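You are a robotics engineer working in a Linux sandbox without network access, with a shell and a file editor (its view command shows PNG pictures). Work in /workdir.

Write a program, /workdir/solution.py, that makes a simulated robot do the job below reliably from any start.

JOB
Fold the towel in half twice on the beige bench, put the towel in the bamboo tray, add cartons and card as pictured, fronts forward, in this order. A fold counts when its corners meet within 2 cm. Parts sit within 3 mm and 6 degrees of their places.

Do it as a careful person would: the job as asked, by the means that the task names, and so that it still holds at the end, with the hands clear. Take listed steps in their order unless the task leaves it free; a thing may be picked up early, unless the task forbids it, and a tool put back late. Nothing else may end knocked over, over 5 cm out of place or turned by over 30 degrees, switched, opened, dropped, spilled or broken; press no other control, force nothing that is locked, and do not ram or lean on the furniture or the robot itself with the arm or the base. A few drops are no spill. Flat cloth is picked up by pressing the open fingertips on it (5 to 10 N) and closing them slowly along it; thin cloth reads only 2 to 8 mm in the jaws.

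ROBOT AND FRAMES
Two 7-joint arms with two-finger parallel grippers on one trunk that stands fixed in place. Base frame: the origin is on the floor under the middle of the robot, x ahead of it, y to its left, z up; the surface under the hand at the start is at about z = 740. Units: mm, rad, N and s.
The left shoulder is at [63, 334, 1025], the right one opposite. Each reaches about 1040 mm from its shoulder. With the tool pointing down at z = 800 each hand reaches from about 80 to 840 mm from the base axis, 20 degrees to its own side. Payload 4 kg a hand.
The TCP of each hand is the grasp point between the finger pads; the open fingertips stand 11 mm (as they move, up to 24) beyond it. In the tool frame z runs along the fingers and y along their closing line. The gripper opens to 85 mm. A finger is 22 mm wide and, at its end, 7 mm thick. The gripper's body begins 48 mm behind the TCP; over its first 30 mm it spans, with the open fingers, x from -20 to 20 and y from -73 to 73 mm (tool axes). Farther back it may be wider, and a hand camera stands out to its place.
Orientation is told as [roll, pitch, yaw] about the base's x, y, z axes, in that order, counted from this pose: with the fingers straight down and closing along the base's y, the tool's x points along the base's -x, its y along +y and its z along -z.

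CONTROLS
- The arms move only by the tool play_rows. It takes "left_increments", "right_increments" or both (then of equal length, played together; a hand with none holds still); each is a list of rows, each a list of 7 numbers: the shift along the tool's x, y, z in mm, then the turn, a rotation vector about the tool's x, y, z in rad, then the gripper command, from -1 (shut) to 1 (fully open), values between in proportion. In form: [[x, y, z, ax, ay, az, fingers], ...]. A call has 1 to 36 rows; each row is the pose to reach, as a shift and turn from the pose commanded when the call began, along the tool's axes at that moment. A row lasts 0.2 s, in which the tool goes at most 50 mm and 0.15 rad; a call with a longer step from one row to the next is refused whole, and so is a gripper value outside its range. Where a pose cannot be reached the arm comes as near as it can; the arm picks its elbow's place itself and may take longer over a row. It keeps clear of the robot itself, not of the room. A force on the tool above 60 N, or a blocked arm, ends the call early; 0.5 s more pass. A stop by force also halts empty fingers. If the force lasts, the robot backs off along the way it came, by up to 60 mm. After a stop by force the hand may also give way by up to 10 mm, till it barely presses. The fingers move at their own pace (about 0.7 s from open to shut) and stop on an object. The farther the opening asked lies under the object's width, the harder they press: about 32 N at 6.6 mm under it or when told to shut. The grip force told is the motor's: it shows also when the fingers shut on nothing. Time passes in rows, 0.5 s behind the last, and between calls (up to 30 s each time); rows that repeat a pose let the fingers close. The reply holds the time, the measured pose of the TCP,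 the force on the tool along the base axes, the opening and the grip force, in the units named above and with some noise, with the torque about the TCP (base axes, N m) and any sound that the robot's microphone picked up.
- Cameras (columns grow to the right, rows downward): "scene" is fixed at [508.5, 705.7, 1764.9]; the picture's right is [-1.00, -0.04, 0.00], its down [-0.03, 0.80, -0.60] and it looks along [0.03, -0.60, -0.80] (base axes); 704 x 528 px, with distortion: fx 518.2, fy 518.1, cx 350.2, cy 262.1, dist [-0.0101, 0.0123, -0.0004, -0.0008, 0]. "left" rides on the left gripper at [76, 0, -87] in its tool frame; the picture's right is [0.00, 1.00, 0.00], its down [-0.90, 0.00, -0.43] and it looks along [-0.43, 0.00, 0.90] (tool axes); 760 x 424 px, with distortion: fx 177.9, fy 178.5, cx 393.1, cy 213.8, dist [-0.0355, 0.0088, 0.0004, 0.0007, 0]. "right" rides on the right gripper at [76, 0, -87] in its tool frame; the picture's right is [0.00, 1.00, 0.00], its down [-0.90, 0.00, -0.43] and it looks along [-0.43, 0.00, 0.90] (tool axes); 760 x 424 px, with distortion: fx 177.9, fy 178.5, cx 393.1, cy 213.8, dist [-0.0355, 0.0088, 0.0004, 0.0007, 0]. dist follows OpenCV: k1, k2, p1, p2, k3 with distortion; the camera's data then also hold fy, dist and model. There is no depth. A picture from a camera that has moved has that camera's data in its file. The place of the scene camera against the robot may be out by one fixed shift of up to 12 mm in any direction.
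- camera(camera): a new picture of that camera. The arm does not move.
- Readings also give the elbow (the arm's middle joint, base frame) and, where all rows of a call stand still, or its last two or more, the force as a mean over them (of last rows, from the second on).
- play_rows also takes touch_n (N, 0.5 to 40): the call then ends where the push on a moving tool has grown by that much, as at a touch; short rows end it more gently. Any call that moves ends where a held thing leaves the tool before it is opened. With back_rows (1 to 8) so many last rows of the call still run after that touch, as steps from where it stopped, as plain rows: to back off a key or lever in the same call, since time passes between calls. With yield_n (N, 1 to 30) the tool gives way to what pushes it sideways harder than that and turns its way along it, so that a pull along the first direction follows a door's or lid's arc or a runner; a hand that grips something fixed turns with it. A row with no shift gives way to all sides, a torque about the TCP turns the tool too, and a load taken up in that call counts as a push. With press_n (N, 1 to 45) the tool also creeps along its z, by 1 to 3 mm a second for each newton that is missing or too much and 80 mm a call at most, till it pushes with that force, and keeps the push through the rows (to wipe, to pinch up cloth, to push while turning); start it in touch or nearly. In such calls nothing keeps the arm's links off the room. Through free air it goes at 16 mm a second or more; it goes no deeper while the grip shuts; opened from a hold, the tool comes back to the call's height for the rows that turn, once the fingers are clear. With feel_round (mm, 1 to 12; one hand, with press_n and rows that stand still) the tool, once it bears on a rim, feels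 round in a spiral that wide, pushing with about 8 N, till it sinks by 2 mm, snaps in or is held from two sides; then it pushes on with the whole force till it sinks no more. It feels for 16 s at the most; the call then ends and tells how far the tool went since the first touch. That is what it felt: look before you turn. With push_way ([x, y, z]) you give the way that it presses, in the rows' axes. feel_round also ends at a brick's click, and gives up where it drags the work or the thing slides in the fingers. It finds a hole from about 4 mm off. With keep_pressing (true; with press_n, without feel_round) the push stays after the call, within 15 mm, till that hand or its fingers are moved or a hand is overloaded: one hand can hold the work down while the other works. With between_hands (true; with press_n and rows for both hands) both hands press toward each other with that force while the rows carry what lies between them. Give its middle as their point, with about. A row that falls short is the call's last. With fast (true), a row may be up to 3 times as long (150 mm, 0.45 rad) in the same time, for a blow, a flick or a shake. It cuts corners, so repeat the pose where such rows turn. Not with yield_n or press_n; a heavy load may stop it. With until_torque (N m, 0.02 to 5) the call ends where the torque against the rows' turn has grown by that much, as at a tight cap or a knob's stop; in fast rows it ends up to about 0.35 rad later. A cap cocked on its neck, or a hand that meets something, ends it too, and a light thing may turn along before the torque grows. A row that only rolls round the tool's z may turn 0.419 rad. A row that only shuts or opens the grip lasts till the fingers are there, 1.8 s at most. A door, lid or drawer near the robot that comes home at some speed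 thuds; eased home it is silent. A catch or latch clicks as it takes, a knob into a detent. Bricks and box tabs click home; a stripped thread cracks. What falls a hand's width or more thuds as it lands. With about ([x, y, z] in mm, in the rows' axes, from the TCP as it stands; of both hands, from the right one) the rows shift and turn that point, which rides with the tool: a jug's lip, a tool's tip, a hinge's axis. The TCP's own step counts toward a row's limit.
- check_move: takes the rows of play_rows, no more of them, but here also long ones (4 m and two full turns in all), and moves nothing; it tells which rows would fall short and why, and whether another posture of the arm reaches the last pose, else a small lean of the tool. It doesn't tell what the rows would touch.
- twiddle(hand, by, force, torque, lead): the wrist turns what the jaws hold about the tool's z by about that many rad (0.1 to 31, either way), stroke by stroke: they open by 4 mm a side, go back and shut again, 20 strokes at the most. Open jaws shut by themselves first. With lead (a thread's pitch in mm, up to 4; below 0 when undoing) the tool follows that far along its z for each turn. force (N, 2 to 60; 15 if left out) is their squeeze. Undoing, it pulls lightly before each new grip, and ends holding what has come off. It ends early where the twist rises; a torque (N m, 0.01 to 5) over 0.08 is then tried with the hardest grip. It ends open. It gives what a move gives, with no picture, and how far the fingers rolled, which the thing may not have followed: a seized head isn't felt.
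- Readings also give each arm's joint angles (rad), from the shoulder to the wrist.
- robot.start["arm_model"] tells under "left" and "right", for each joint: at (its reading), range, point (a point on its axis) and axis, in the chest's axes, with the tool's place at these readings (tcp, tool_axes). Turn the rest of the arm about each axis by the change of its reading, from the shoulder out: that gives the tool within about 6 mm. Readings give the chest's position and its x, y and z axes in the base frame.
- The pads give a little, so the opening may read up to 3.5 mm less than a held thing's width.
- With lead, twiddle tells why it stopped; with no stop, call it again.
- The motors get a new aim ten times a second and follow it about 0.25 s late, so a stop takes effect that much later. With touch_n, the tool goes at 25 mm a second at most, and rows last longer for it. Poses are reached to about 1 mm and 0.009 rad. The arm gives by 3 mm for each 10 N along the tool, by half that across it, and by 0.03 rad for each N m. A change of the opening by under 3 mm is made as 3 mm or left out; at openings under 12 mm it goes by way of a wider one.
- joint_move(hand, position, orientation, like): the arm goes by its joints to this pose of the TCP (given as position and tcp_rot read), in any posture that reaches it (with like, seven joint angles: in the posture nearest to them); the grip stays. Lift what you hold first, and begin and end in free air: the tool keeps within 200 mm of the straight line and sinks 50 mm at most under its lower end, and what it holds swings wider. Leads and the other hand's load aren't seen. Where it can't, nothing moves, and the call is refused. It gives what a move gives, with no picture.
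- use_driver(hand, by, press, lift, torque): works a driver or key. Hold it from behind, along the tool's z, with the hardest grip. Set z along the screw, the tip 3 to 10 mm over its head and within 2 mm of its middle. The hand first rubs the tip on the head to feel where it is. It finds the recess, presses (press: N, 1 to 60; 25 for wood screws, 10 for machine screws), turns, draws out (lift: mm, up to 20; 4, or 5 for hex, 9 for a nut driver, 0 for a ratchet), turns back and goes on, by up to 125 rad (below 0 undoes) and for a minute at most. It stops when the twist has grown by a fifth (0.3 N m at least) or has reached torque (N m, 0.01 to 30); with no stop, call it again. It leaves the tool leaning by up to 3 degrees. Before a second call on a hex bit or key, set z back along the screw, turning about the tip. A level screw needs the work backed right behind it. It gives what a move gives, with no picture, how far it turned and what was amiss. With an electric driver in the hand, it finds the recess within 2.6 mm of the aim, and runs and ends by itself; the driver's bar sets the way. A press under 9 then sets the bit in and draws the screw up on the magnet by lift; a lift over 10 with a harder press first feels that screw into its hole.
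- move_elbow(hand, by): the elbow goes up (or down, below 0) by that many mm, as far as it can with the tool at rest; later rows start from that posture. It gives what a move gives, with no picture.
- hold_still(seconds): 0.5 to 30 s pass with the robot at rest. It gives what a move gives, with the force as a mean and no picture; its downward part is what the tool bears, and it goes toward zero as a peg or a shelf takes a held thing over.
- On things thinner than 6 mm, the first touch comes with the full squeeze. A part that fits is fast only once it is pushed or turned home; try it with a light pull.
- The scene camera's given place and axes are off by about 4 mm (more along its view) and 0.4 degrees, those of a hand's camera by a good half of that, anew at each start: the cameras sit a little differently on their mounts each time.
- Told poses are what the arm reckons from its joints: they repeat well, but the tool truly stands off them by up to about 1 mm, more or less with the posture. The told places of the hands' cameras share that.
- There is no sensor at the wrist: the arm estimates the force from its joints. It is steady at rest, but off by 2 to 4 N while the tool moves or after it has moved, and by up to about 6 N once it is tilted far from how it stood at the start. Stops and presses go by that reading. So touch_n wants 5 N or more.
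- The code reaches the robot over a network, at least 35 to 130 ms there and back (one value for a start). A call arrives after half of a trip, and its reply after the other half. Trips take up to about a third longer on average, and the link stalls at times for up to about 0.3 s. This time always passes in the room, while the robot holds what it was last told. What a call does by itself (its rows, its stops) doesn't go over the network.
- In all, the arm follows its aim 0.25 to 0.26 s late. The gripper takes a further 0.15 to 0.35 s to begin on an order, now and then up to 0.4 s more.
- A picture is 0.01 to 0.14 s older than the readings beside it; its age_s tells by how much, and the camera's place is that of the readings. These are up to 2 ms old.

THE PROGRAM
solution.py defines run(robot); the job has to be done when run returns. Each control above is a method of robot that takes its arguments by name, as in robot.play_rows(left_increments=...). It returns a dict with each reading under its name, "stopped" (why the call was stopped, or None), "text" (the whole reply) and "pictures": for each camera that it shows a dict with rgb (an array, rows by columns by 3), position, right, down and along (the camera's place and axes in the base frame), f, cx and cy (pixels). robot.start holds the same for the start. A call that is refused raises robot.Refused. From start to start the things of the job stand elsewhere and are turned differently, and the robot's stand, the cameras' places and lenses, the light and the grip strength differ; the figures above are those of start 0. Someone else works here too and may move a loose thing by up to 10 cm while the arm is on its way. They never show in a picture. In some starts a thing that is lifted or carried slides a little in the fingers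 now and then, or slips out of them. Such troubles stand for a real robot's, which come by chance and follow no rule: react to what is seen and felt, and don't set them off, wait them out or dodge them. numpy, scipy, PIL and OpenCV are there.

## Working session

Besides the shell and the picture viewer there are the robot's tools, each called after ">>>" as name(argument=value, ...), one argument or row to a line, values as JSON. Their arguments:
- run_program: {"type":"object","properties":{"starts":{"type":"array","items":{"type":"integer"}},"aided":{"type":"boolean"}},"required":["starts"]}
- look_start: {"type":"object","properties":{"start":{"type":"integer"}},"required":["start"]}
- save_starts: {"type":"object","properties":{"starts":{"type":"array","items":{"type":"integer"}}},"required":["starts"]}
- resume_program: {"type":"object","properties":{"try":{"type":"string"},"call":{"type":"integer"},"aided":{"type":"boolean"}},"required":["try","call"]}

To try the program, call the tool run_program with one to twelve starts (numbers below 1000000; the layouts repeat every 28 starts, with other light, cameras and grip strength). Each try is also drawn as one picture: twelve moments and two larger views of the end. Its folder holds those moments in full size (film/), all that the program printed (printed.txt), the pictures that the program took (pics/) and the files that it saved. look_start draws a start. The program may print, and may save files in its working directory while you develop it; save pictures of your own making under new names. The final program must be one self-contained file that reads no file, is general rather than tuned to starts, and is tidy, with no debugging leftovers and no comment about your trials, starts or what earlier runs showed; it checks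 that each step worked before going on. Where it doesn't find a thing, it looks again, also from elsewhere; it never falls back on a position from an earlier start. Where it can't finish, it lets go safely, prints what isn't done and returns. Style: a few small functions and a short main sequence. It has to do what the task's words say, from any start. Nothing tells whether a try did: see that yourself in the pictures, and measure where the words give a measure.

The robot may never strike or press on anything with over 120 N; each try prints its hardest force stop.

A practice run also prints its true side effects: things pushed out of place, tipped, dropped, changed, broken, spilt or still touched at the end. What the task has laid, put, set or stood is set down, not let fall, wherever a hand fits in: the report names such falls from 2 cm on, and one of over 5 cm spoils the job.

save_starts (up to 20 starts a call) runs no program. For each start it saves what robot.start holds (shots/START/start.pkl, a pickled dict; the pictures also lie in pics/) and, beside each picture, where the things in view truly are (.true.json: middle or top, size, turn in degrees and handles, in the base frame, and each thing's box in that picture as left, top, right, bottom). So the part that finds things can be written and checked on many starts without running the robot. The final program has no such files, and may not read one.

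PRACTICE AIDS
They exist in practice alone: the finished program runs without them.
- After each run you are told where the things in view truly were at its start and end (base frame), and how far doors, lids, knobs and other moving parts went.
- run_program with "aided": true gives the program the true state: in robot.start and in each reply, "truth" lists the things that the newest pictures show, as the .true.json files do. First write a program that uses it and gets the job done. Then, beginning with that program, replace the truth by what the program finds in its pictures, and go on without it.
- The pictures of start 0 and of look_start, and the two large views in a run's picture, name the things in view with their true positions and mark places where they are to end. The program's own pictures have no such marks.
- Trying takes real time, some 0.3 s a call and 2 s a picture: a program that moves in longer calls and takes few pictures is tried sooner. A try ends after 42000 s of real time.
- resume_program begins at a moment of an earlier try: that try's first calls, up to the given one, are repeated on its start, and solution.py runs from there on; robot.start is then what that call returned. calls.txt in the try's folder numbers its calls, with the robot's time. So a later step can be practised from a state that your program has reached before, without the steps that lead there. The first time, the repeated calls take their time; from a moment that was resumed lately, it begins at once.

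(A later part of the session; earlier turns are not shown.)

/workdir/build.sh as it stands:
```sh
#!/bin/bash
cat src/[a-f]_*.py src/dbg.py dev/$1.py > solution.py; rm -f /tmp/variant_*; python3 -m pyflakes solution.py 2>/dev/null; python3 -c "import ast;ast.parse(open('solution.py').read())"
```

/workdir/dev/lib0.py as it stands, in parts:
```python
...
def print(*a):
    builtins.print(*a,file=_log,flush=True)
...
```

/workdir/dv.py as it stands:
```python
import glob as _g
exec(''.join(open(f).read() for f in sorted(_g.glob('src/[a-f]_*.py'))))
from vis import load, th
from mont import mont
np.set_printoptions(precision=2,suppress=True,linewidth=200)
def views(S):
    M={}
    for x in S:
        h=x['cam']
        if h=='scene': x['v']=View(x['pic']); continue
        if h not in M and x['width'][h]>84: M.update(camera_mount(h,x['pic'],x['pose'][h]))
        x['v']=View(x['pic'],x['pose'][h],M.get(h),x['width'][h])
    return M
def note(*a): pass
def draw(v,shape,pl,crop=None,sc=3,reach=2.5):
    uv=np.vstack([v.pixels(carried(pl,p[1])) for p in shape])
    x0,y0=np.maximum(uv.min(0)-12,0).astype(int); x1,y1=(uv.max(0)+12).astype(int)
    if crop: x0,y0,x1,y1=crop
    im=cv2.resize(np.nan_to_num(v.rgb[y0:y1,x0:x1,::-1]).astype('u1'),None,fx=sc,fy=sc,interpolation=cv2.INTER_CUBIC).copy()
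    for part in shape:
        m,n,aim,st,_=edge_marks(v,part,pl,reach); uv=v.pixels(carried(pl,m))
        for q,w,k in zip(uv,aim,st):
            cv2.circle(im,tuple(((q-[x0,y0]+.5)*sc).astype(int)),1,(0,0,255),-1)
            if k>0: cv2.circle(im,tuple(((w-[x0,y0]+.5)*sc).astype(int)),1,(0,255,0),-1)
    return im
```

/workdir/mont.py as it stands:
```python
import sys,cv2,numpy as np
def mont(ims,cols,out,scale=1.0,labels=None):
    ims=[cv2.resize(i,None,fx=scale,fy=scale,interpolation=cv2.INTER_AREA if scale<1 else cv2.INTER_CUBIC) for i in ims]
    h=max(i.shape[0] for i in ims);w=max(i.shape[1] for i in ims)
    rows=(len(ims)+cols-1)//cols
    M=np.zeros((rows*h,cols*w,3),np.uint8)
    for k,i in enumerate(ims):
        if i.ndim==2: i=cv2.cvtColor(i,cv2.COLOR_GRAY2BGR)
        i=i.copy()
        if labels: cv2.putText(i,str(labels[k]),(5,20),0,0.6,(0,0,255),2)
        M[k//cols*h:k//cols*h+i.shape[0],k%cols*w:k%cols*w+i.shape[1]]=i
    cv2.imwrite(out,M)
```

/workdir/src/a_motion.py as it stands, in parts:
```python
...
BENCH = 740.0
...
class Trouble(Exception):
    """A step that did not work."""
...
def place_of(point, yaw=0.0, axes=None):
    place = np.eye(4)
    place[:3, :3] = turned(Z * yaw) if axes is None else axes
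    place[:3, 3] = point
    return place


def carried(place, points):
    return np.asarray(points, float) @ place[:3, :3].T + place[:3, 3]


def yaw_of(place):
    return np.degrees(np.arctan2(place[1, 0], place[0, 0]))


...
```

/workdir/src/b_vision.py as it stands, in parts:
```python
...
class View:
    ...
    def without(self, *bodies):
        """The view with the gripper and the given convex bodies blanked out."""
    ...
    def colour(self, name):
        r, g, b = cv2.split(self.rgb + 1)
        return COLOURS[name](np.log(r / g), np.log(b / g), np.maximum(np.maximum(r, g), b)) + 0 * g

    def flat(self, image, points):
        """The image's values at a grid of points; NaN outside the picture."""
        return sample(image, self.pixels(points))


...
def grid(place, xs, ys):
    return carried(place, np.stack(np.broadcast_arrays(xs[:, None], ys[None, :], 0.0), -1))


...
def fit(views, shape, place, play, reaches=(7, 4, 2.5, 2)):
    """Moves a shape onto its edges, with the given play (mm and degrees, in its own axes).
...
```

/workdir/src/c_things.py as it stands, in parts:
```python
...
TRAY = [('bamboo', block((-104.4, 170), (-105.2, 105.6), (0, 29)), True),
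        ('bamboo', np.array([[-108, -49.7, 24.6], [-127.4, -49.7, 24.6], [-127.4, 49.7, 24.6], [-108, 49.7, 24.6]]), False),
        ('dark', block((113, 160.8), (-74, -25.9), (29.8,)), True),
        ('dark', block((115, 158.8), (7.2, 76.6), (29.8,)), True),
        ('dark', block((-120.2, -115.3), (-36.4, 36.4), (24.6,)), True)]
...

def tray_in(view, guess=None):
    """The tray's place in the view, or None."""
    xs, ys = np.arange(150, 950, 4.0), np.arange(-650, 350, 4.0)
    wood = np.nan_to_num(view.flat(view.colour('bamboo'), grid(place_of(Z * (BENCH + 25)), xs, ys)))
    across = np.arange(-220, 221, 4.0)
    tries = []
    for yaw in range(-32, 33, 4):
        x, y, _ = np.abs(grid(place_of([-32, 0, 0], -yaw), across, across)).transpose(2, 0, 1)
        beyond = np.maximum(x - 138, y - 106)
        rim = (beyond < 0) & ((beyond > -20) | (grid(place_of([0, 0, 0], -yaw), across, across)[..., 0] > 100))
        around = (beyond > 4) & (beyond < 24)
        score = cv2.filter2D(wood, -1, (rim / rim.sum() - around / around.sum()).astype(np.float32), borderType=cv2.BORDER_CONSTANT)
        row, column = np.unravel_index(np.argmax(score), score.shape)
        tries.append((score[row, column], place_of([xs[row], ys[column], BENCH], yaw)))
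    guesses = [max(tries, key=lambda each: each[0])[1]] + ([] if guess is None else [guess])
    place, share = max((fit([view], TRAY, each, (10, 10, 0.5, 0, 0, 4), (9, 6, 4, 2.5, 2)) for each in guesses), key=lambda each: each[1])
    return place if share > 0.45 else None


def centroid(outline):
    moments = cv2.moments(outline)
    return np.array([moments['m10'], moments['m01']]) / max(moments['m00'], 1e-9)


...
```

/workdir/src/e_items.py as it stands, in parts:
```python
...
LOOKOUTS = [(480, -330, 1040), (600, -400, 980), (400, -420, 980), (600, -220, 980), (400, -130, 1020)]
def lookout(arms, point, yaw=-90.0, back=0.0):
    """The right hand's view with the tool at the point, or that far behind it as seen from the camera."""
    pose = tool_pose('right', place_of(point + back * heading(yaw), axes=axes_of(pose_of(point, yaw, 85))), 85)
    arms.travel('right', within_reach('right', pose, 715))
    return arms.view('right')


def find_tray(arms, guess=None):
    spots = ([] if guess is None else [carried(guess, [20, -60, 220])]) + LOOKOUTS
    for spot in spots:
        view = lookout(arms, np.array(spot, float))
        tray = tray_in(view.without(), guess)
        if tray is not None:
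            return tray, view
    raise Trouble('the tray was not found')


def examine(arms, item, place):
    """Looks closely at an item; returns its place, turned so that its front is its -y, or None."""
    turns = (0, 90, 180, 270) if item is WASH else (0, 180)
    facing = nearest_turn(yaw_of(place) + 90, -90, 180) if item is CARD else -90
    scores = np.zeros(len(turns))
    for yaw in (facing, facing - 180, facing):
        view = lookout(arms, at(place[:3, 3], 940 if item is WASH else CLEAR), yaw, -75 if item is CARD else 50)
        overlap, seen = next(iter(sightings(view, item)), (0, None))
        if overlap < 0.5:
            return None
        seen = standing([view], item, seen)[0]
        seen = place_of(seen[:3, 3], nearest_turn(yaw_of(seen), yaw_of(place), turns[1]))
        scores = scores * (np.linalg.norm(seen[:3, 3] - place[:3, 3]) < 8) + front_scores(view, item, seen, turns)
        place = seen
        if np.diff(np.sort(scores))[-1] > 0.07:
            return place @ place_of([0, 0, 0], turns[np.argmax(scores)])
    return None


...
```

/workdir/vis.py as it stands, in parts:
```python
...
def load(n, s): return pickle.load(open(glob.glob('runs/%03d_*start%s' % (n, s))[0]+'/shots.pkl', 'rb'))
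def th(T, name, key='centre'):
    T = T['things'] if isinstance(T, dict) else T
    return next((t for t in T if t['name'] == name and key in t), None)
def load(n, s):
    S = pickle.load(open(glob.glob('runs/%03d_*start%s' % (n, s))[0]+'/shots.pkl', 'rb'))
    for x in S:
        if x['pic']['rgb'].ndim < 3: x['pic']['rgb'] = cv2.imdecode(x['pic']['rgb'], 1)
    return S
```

```bash
cd /workdir && python3 - <<'E'
p='src/c_things.py'; s=open(p).read()
old=s[s.index("def tray_in("):s.index("def centroid")]
new='''def tray_guesses(view):
    """The likeliest places of the tray: a rim of wood with none around it."""
    xs, ys, across = np.arange(150, 950, 4.0), np.arange(-650, 350, 4.0), np.arange(-220, 221, 4.0)
    wood = np.nan_to_num(view.flat(view.colour('bamboo'), grid(place_of(Z * (BENCH + 25)), xs, ys)))
    tries = []
    for yaw in range(-32, 33, 4):
        x, y, _ = grid(place_of([0, 0, 0], -yaw), across, across).transpose(2, 0, 1)
        beyond = np.maximum(np.abs(x - 32) - 138, np.abs(y) - 106)
        rim, around = (beyond < 0) & ((beyond > -20) | (x > 100)), (beyond > 4) & (beyond < 24)
        score = cv2.filter2D(wood, -1, (rim / rim.sum() - around / around.sum()).astype(np.float32), borderType=cv2.BORDER_CONSTANT)
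        row, column = np.unravel_index(np.argmax(score), score.shape)
        tries.append((score[row, column], place_of([xs[row], ys[column], BENCH], yaw)))
    return [place for _, place in sorted(tries, key=lambda each: -each[0])[:4]]


def tray_in(view, guess=None):
    """The tray's place in the view, or None."""
    def fitted(place):
        return fit([view], TRAY, place, (10, 10, 0.5, 0, 0, 4), (9, 6, 4, 2.5, 2))

    fits = [] if guess is None else [fitted(guess)]
    if not fits or fits[0][1] < 0.7:
        fits += [fitted(fitted(place)[0]) for place in tray_guesses(view)]
    place, share = max(fits, key=lambda each: each[1])
    return place if share > 0.5 else None


'''
s=s.replace(old,new); open(p,'w').write(s)
p='src/e_items.py'; s=open(p).read()
old=s[s.index("def find_tray("):s.index("def examine")]
new='''def find_tray(arms, guess=None):
    """The tray's place, and the view from right above it."""
    lookouts = [np.array(spot, float) for spot in LOOKOUTS]
    for _ in range(8):
        view = lookout(arms, lookouts[0] if guess is None else carried(guess, [20, -60, 230]))
        tray = tray_in(view.without(), guess)
        if tray is not None and guess is not None and np.linalg.norm(tray[:3, 3] - guess[:3, 3]) < 40:
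            return tray, view
        lookouts, guess = lookouts[1:] + lookouts[:1], tray
    raise Trouble('the tray was not found')


'''
s=s.replace(old,new); open(p,'w').write(s)
E
cat > t_a.py <<'E'
exec(open('dv.py').read())
import time
for s in [0,1,2,4,5,6,9,11,14,16,21,22]:
    S=load(15,s); M=views(S); row=[]
    for x in S[2:]:
        if x['tag'] in ('survey','tray','final') or x['tag'].endswith('over') and not x['tag'].endswith('hover'):
            t=th(x['truth'],'bamboo tray','top'); t0=time.time(); p=tray_in(x['v'].without()); dt=time.time()-t0
            row.append('-' if p is None else '(%.0f,%.0f,%.0f)'%(*(p[:2,3]-t['top'][:2]),yaw_of(p)-t['yaw']-90))
    print(s,*row,'%.2f'%dt)
E
python3 t_a.py; ./build.sh f2
```

```text
0 (-1,1,-0) (-0,1,0) (1,0,0) (0,0,-0) (-1,1,0) (-0,1,0) 0.69
1 (1,1,0) (2,1,0) (1,0,0) - - (2,0,1) 0.66
2 (-3,-0,-0) (-1,0,-0) (-1,-0,-0) (-1,0,0) - - 0.69
4 (-2,1,-0) (-1,1,-0) (-0,1,-0) (-0,0,0) - - 0.62
5 (-1,-0,-0) (-1,0,0) 0.51
6 (-1,0,-0) (0,0,-0) (0,1,-0) - (1,-0,0) (-1,0,0) 0.64
9 (-2,2,0) (-2,1,0) (-1,2,0) (-2,1,0) - (-2,1,0) 0.69
11 (1,-0,-0) (0,-0,-0) (1,0,-0) - - - 0.70
14 (-1,1,0) (-1,1,0) (-0,1,0) - - (-1,1,-0) 0.54
16 (1,2,0) (1,2,0) (1,2,0) - - - 0.56
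21 (-0,1,-0) (-0,1,-0) (0,0,-0) 0.63
22 (-1,1,-0) (-1,1,-0) (-0,1,-0) (-1,1,-0) (-1,1,-0) (-1,1,-0) 0.53
```

>>> run_program(
  starts=[0,1,2,4,5,6,9,11,14,16,21,22],
  aided=true,
)

```text
start 0: the program ran to its end; ended at 98 s after 70 calls; force stops 0; side effects: none; picture: runs/016_start0/film.png
truly, at the start (base frame, mm): towel middle [617.0, 112.0, 743.0], its own corners [[423.0, 222.0, 745.0], [506.0, -81.0, 743.0], [812.0, 5.0, 743.0], [728.0, 306.0, 743.0]], 100% lying open; beige bench top [815.0, -30.0, 740.0], turned -90.0 degrees; bamboo tray top [573.0, -252.0, 745.0], turned -90.0 degrees; price card middle [474.0, -442.0, 776.0], turned 169.0 degrees; small cream carton middle [756.0, -421.0, 785.0], turned 124.0 degrees; large wash carton middle [592.0, -397.0, 807.0], turned -86.0 degrees; price card rest middle [474.0, -442.0, 751.0], turned 169.0 degrees; bamboo tray middle [594.0, -252.0, 755.0], turned -90.0 degrees
truly, at the end (base frame, mm): towel middle [617.0, 112.0, 743.0], its own corners [[423.0, 222.0, 745.0], [506.0, -81.0, 743.0], [812.0, 5.0, 743.0], [728.0, 306.0, 743.0]], 100% lying open; beige bench top [815.0, -30.0, 740.0], turned -90.0 degrees; bamboo tray top [573.0, -252.0, 745.0], turned -90.0 degrees; price card middle [455.0, -253.0, 777.0], turned -90.0 degrees; small cream carton middle [709.0, -209.0, 791.0], turned -90.0 degrees; large wash carton middle [710.0, -301.0, 813.0], turned -90.0 degrees; bamboo tray middle [593.0, -252.0, 755.0], turned -90.0 degrees; price card rest middle [474.0, -442.0, 751.0], turned 170.0 degrees

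start 1: the program ran to its end; ended at 109 s after 73 calls; force stops 0; side effects: none; picture: runs/016_start1/film.png
truly, at the start (base frame, mm): towel middle [524.0, 121.0, 743.0], its own corners [[333.0, 235.0, 745.0], [408.0, -69.0, 743.0], [716.0, 8.0, 743.0], [640.0, 312.0, 743.0]], 100% lying open; beige bench top [715.0, -30.0, 740.0], turned -90.0 degrees; bamboo tray top [473.0, -252.0, 745.0], turned -90.0 degrees; price card middle [403.0, -424.0, 776.0], turned 172.0 degrees; small cream carton middle [722.0, -379.0, 785.0], turned 31.0 degrees; large wash carton middle [497.0, -431.0, 807.0], turned 138.0 degrees; price card rest middle [403.0, -424.0, 751.0], turned 172.0 degrees; header card middle [715.0, -689.0, 841.0], turned 0.0 degrees; bamboo tray middle [494.0, -252.0, 755.0], turned -90.0 degrees; lane divider middle [715.0, -730.0, 798.0], turned 0.0 degrees; card rest middle [715.0, -710.0, 755.0], turned 0.0 degrees; new bud box middle [630.0, -835.0, 778.0], turned -86.0 degrees
truly, at the end (base frame, mm): towel middle [524.0, 121.0, 743.0], its own corners [[333.0, 235.0, 745.0], [408.0, -69.0, 743.0], [716.0, 8.0, 743.0], [640.0, 312.0, 743.0]], 100% lying open; beige bench top [715.0, -30.0, 740.0], turned -90.0 degrees; bamboo tray top [473.0, -253.0, 745.0], turned -90.0 degrees; price card middle [356.0, -254.0, 777.0], turned -90.0 degrees; small cream carton middle [611.0, -209.0, 791.0], turned -90.0 degrees; large wash carton middle [610.0, -302.0, 813.0], turned -89.0 degrees; bamboo tray middle [493.0, -253.0, 755.0], turned -90.0 degrees; price card rest middle [403.0, -423.0, 751.0], turned 173.0 degrees

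start 2: the program ran to its end; ended at 81 s after 43 calls; force stops 0; side effects: none; picture: runs/016_start2/film.png
truly, at the start (base frame, mm): towel middle [651.0, 139.0, 743.0], its own corners [[453.0, 239.0, 745.0], [549.0, -59.0, 743.0], [851.0, 40.0, 743.0], [753.0, 337.0, 743.0]], 100% lying open; beige bench top [815.0, -30.0, 740.0], turned -90.0 degrees; bamboo tray top [573.0, -252.0, 745.0], turned -90.0 degrees; price card middle [493.0, -417.0, 776.0], turned -179.0 degrees; small cream carton middle [596.0, -431.0, 785.0], turned 150.0 degrees; large wash carton middle [499.0, -487.0, 807.0], turned -133.0 degrees; price card rest middle [493.0, -418.0, 751.0], turned -179.0 degrees; header card middle [815.0, -689.0, 841.0], turned 0.0 degrees; bamboo tray middle [594.0, -252.0, 755.0], turned -90.0 degrees; card rest middle [815.0, -710.0, 755.0], turned 0.0 degrees; new bud box middle [730.0, -835.0, 778.0], turned -86.0 degrees
truly, at the end (base frame, mm): towel middle [651.0, 139.0, 743.0], its own corners [[453.0, 239.0, 745.0], [549.0, -59.0, 743.0], [851.0, 40.0, 743.0], [753.0, 337.0, 743.0]], 100% lying open; beige bench top [815.0, -30.0, 740.0], turned -90.0 degrees; bamboo tray top [573.0, -252.0, 745.0], turned -90.0 degrees; price card middle [493.0, -417.0, 776.0], turned -179.0 degrees; small cream carton middle [596.0, -431.0, 785.0], turned 150.0 degrees; large wash carton middle [411.0, -541.0, 762.0], turned 4.0 degrees; bamboo tray middle [594.0, -252.0, 755.0], turned -90.0 degrees; price card rest middle [493.0, -418.0, 751.0], turned -179.0 degrees
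NOT DONE the blue carton was not found standing

start 4: the program ran to its end; ended at 94 s after 80 calls; force stops 0; side effects: none; picture: runs/016_start4/film.png
truly, at the start (base frame, mm): towel middle [578.0, 143.0, 743.0], its own corners [[384.0, 252.0, 745.0], [468.0, -51.0, 743.0], [772.0, 36.0, 747.0], [688.0, 337.0, 743.0]], 100% lying open; beige bench top [715.0, 20.0, 740.0], turned -90.0 degrees; bamboo tray top [473.0, -202.0, 745.0], turned -90.0 degrees; price card middle [404.0, -374.0, 776.0], turned -147.0 degrees; small cream carton middle [732.0, -422.0, 785.0], turned -94.0 degrees; large wash carton middle [579.0, -371.0, 807.0], turned -95.0 degrees; new bud box middle [630.0, -785.0, 778.0], turned -86.0 degrees; bamboo tray middle [494.0, -202.0, 755.0], turned -90.0 degrees; header card middle [715.0, -639.0, 841.0], turned 0.0 degrees; price card rest middle [404.0, -374.0, 751.0], turned -147.0 degrees
truly, at the end (base frame, mm): towel middle [578.0, 143.0, 743.0], its own corners [[384.0, 252.0, 745.0], [468.0, -51.0, 743.0], [772.0, 36.0, 747.0], [688.0, 337.0, 743.0]], 100% lying open; beige bench top [715.0, 20.0, 740.0], turned -90.0 degrees; bamboo tray top [473.0, -202.0, 745.0], turned -90.0 degrees; price card middle [356.0, -203.0, 777.0], turned -90.0 degrees; small cream carton middle [609.0, -159.0, 791.0], turned -90.0 degrees; large wash carton middle [610.0, -251.0, 813.0], turned -90.0 degrees; bamboo tray middle [493.0, -202.0, 755.0], turned -90.0 degrees; price card rest middle [404.0, -374.0, 751.0], turned -148.0 degrees; leaflet middle [900.0, -143.0, 873.0], turned -74.0 degrees

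start 5: the program ran to its end; ended at 300 s after 269 calls; force stops 0; side effects: none; picture: runs/016_start5/film.png
truly, at the start (base frame, mm): towel middle [650.0, 209.0, 743.0], its own corners [[480.0, 353.0, 745.0], [505.0, 40.0, 743.0], [822.0, 67.0, 743.0], [795.0, 379.0, 743.0]], 100% lying open; beige bench top [865.0, 20.0, 740.0], turned -90.0 degrees; bamboo tray top [623.0, -202.0, 745.0], turned -90.0 degrees; price card middle [555.0, -375.0, 776.0], turned 157.0 degrees; small cream carton middle [759.0, -373.0, 785.0], turned 21.0 degrees; large wash carton middle [654.0, -386.0, 807.0], turned -5.0 degrees
truly, at the end (base frame, mm): towel middle [650.0, 209.0, 743.0], its own corners [[480.0, 353.0, 745.0], [505.0, 40.0, 743.0], [822.0, 67.0, 743.0], [795.0, 379.0, 743.0]], 100% lying open; beige bench top [865.0, 20.0, 740.0], turned -90.0 degrees; bamboo tray top [623.0, -202.0, 745.0], turned -90.0 degrees; price card middle [506.0, -203.0, 777.0], turned -90.0 degrees; small cream carton middle [759.0, -158.0, 791.0], turned -90.0 degrees; large wash carton middle [760.0, -252.0, 813.0], turned -90.0 degrees; bamboo tray middle [643.0, -202.0, 755.0], turned -90.0 degrees; price card rest middle [555.0, -375.0, 751.0], turned 155.0 degrees

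start 6: the program ran to its end; ended at 121 s after 86 calls; force stops 0; side effects: none; picture: runs/016_start6/film.png
truly, at the start (base frame, mm): towel middle [623.0, 165.0, 743.0], its own corners [[454.0, 309.0, 745.0], [478.0, -4.0, 743.0], [795.0, 23.0, 743.0], [768.0, 334.0, 743.0]], 100% lying open; beige bench top [765.0, 20.0, 740.0], turned -90.0 degrees; bamboo tray top [523.0, -202.0, 745.0], turned -90.0 degrees; price card middle [552.0, -389.0, 776.0], turned 165.0 degrees; small cream carton middle [698.0, -367.0, 785.0], turned -73.0 degrees; large wash carton middle [422.0, -434.0, 807.0], turned -178.0 degrees; price card rest middle [552.0, -389.0, 751.0], turned 165.0 degrees; bamboo tray middle [544.0, -202.0, 755.0], turned -90.0 degrees; header card middle [765.0, -639.0, 841.0], turned 0.0 degrees
truly, at the end (base frame, mm): towel middle [623.0, 165.0, 743.0], its own corners [[454.0, 309.0, 745.0], [478.0, -4.0, 743.0], [795.0, 23.0, 743.0], [768.0, 334.0, 743.0]], 100% lying open; beige bench top [765.0, 20.0, 740.0], turned -90.0 degrees; bamboo tray top [523.0, -203.0, 745.0], turned -90.0 degrees; price card middle [405.0, -203.0, 777.0], turned -90.0 degrees; small cream carton middle [659.0, -160.0, 791.0], turned -90.0 degrees; large wash carton middle [660.0, -251.0, 813.0], turned -90.0 degrees; bamboo tray middle [543.0, -203.0, 755.0], turned -90.0 degrees; price card rest middle [552.0, -389.0, 751.0], turned 166.0 degrees; leaflet middle [925.0, -77.0, 873.0], turned -94.0 degrees

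start 9: the program ran to its end; ended at 114 s after 88 calls; force stops 0; side effects: none; picture: runs/016_start9/film.png
truly, at the start (base frame, mm): towel middle [494.0, 117.0, 743.0], its own corners [[324.0, 260.0, 745.0], [350.0, -53.0, 743.0], [667.0, -24.0, 743.0], [638.0, 288.0, 743.0]], 100% lying open; beige bench top [665.0, -80.0, 740.0], turned -90.0 degrees; bamboo tray top [423.0, -302.0, 745.0], turned -90.0 degrees; price card middle [330.0, -455.0, 776.0], turned -166.0 degrees; small cream carton middle [513.0, -485.0, 785.0], turned -134.0 degrees; large wash carton middle [638.0, -426.0, 807.0], turned 122.0 degrees; price card rest middle [330.0, -455.0, 751.0], turned -166.0 degrees; bamboo tray middle [444.0, -302.0, 755.0], turned -90.0 degrees; header card middle [665.0, -739.0, 841.0], turned 0.0 degrees; lane divider middle [665.0, -780.0, 798.0], turned 0.0 degrees; card rest middle [665.0, -760.0, 755.0], turned 0.0 degrees
truly, at the end (base frame, mm): towel middle [494.0, 117.0, 743.0], its own corners [[324.0, 260.0, 745.0], [350.0, -53.0, 743.0], [667.0, -24.0, 743.0], [638.0, 288.0, 743.0]], 100% lying open; beige bench top [665.0, -80.0, 740.0], turned -90.0 degrees; bamboo tray top [423.0, -302.0, 745.0], turned -90.0 degrees; price card middle [304.0, -304.0, 777.0], turned -90.0 degrees; small cream carton middle [559.0, -258.0, 791.0], turned -90.0 degrees; large wash carton middle [561.0, -351.0, 813.0], turned -90.0 degrees; bamboo tray middle [444.0, -302.0, 755.0], turned -90.0 degrees; price card rest middle [330.0, -455.0, 751.0], turned -167.0 degrees

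start 11: the program ran to its end; ended at 131 s after 114 calls; force stops 0; side effects: none; picture: runs/016_start11/film.png
truly, at the start (base frame, mm): towel middle [515.0, 68.0, 743.0], its own corners [[356.0, 223.0, 745.0], [359.0, -91.0, 743.0], [677.0, -86.0, 743.0], [672.0, 227.0, 743.0]], 100% lying open; beige bench top [715.0, -80.0, 740.0], turned -90.0 degrees; bamboo tray top [473.0, -302.0, 745.0], turned -90.0 degrees; price card middle [369.0, -469.0, 776.0], turned 176.0 degrees; small cream carton middle [708.0, -384.0, 785.0], turned 146.0 degrees; large wash carton middle [446.0, -531.0, 807.0], turned -180.0 degrees; price card rest middle [369.0, -469.0, 751.0], turned 176.0 degrees; bamboo tray middle [494.0, -302.0, 755.0], turned -90.0 degrees
truly, at the end (base frame, mm): towel middle [515.0, 68.0, 743.0], its own corners [[356.0, 223.0, 745.0], [359.0, -91.0, 743.0], [677.0, -86.0, 743.0], [672.0, 227.0, 743.0]], 100% lying open; beige bench top [715.0, -80.0, 740.0], turned -90.0 degrees; bamboo tray top [473.0, -302.0, 745.0], turned -90.0 degrees; price card middle [355.0, -302.0, 777.0], turned -90.0 degrees; small cream carton middle [610.0, -260.0, 791.0], turned -90.0 degrees; large wash carton middle [610.0, -351.0, 813.0], turned -90.0 degrees; bamboo tray middle [494.0, -302.0, 755.0], turned -90.0 degrees; price card rest middle [369.0, -470.0, 751.0], turned 175.0 degrees; leaflet middle [898.0, -298.0, 873.0], turned -92.0 degrees

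start 14: the program ran to its end; ended at 185 s after 161 calls; force stops 0; side effects: none; picture: runs/016_start14/film.png
truly, at the start (base frame, mm): towel middle [747.0, 225.0, 743.0], its own corners [[573.0, 363.0, 745.0], [608.0, 51.0, 743.0], [923.0, 89.0, 743.0], [887.0, 399.0, 743.0]], 100% lying open; beige bench top [865.0, 70.0, 740.0], turned -90.0 degrees; bamboo tray top [623.0, -152.0, 745.0], turned -90.0 degrees; price card middle [521.0, -297.0, 776.0], turned -176.0 degrees; small cream carton middle [690.0, -330.0, 785.0], turned 152.0 degrees; large wash carton middle [504.0, -381.0, 807.0], turned 176.0 degrees; price card rest middle [521.0, -297.0, 751.0], turned -176.0 degrees; bamboo tray middle [644.0, -152.0, 755.0], turned -90.0 degrees
truly, at the end (base frame, mm): towel middle [747.0, 225.0, 743.0], its own corners [[573.0, 363.0, 745.0], [608.0, 51.0, 743.0], [923.0, 89.0, 743.0], [887.0, 399.0, 743.0]], 100% lying open; beige bench top [865.0, 70.0, 740.0], turned -90.0 degrees; bamboo tray top [622.0, -153.0, 745.0], turned -89.0 degrees; price card middle [504.0, -155.0, 777.0], turned -89.0 degrees; small cream carton middle [759.0, -109.0, 791.0], turned -90.0 degrees; large wash carton middle [760.0, -203.0, 813.0], turned -90.0 degrees; bamboo tray middle [643.0, -153.0, 755.0], turned -89.0 degrees; price card rest middle [519.0, -295.0, 751.0], turned -176.0 degrees

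start 16: the program ran to its end; ended at 86 s after 65 calls; force stops 0; side effects: none; picture: runs/016_start16/film.png
truly, at the start (base frame, mm): towel middle [487.0, 307.0, 743.0], its own corners [[293.0, 415.0, 745.0], [377.0, 113.0, 743.0], [683.0, 200.0, 743.0], [597.0, 501.0, 743.0]], 100% lying open; beige bench top [665.0, 120.0, 740.0], turned -90.0 degrees; bamboo tray top [423.0, -102.0, 745.0], turned -90.0 degrees; price card middle [314.0, -299.0, 776.0], turned 179.0 degrees; small cream carton middle [660.0, -177.0, 785.0], turned -142.0 degrees; large wash carton middle [526.0, -267.0, 807.0], turned 1.0 degrees; bamboo tray middle [444.0, -102.0, 755.0], turned -90.0 degrees; price card rest middle [314.0, -299.0, 751.0], turned 179.0 degrees; header card middle [665.0, -539.0, 841.0], turned 0.0 degrees
truly, at the end (base frame, mm): towel middle [487.0, 307.0, 743.0], its own corners [[293.0, 415.0, 745.0], [377.0, 113.0, 743.0], [683.0, 200.0, 743.0], [597.0, 501.0, 743.0]], 100% lying open; beige bench top [665.0, 120.0, 740.0], turned -90.0 degrees; bamboo tray top [423.0, -102.0, 745.0], turned -90.0 degrees; price card middle [305.0, -103.0, 777.0], turned -90.0 degrees; small cream carton middle [560.0, -59.0, 791.0], turned -90.0 degrees; large wash carton middle [560.0, -152.0, 813.0], turned -90.0 degrees; bamboo tray middle [443.0, -102.0, 755.0], turned -90.0 degrees; price card rest middle [314.0, -300.0, 751.0], turned 178.0 degrees

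start 21: the program ran to its end; ended at 186 s after 125 calls; force stops 0; side effects: none; picture: runs/016_start21/film.png
truly, at the start (base frame, mm): towel middle [448.0, 75.0, 743.0], its own corners [[290.0, 231.0, 745.0], [291.0, -83.0, 743.0], [609.0, -80.0, 743.0], [606.0, 233.0, 743.0]], 100% lying open; beige bench top [665.0, -30.0, 740.0], turned -90.0 degrees; bamboo tray top [423.0, -252.0, 745.0], turned -90.0 degrees; price card middle [313.0, -409.0, 776.0], turned -176.0 degrees; small cream carton middle [763.0, -422.0, 785.0], turned 20.0 degrees; large wash carton middle [449.0, -456.0, 807.0], turned 78.0 degrees; header card middle [665.0, -689.0, 841.0], turned 0.0 degrees; card rest middle [665.0, -710.0, 755.0], turned 0.0 degrees; price card rest middle [313.0, -409.0, 751.0], turned -176.0 degrees; bamboo tray middle [444.0, -252.0, 755.0], turned -90.0 degrees; new bud box middle [580.0, -835.0, 778.0], turned -86.0 degrees; new bud box middle [668.0, -835.0, 778.0], turned 93.0 degrees; new bud box middle [756.0, -835.0, 778.0], turned -96.0 degrees
truly, at the end (base frame, mm): towel middle [448.0, 75.0, 743.0], its own corners [[290.0, 231.0, 745.0], [291.0, -83.0, 743.0], [609.0, -80.0, 743.0], [606.0, 233.0, 743.0]], 100% lying open; beige bench top [665.0, -30.0, 740.0], turned -90.0 degrees; bamboo tray top [424.0, -250.0, 745.0], turned -88.0 degrees; price card middle [306.0, -254.0, 777.0], turned -88.0 degrees; small cream carton middle [559.0, -202.0, 791.0], turned -88.0 degrees; large wash carton middle [563.0, -295.0, 813.0], turned -88.0 degrees; bamboo tray middle [444.0, -249.0, 755.0], turned -88.0 degrees; price card rest middle [313.0, -408.0, 751.0], turned -175.0 degrees

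start 22: the program ran to its end; ended at 103 s after 77 calls; force stops 0; side effects: none; picture: runs/016_start22/film.png
truly, at the start (base frame, mm): towel middle [567.0, 288.0, 743.0], its own corners [[367.0, 386.0, 745.0], [468.0, 89.0, 743.0], [768.0, 192.0, 743.0], [666.0, 488.0, 743.0]], 100% lying open; beige bench top [715.0, 120.0, 740.0], turned -90.0 degrees; bamboo tray top [473.0, -102.0, 745.0], turned -90.0 degrees; price card middle [448.0, -254.0, 776.0], turned 164.0 degrees; small cream carton middle [695.0, -156.0, 785.0], turned 4.0 degrees; large wash carton middle [575.0, -275.0, 807.0], turned 112.0 degrees; price card rest middle [448.0, -255.0, 751.0], turned 164.0 degrees; bamboo tray middle [494.0, -102.0, 755.0], turned -90.0 degrees; header card middle [715.0, -539.0, 841.0], turned 0.0 degrees
truly, at the end (base frame, mm): towel middle [567.0, 288.0, 743.0], its own corners [[367.0, 386.0, 745.0], [468.0, 89.0, 743.0], [768.0, 192.0, 743.0], [666.0, 488.0, 743.0]], 100% lying open; beige bench top [715.0, 120.0, 740.0], turned -90.0 degrees; bamboo tray top [473.0, -102.0, 745.0], turned -90.0 degrees; price card middle [355.0, -102.0, 777.0], turned -89.0 degrees; small cream carton middle [609.0, -58.0, 791.0], turned -90.0 degrees; large wash carton middle [610.0, -150.0, 813.0], turned -90.0 degrees; bamboo tray middle [493.0, -102.0, 755.0], turned -90.0 degrees; price card rest middle [448.0, -255.0, 751.0], turned 165.0 degrees
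```

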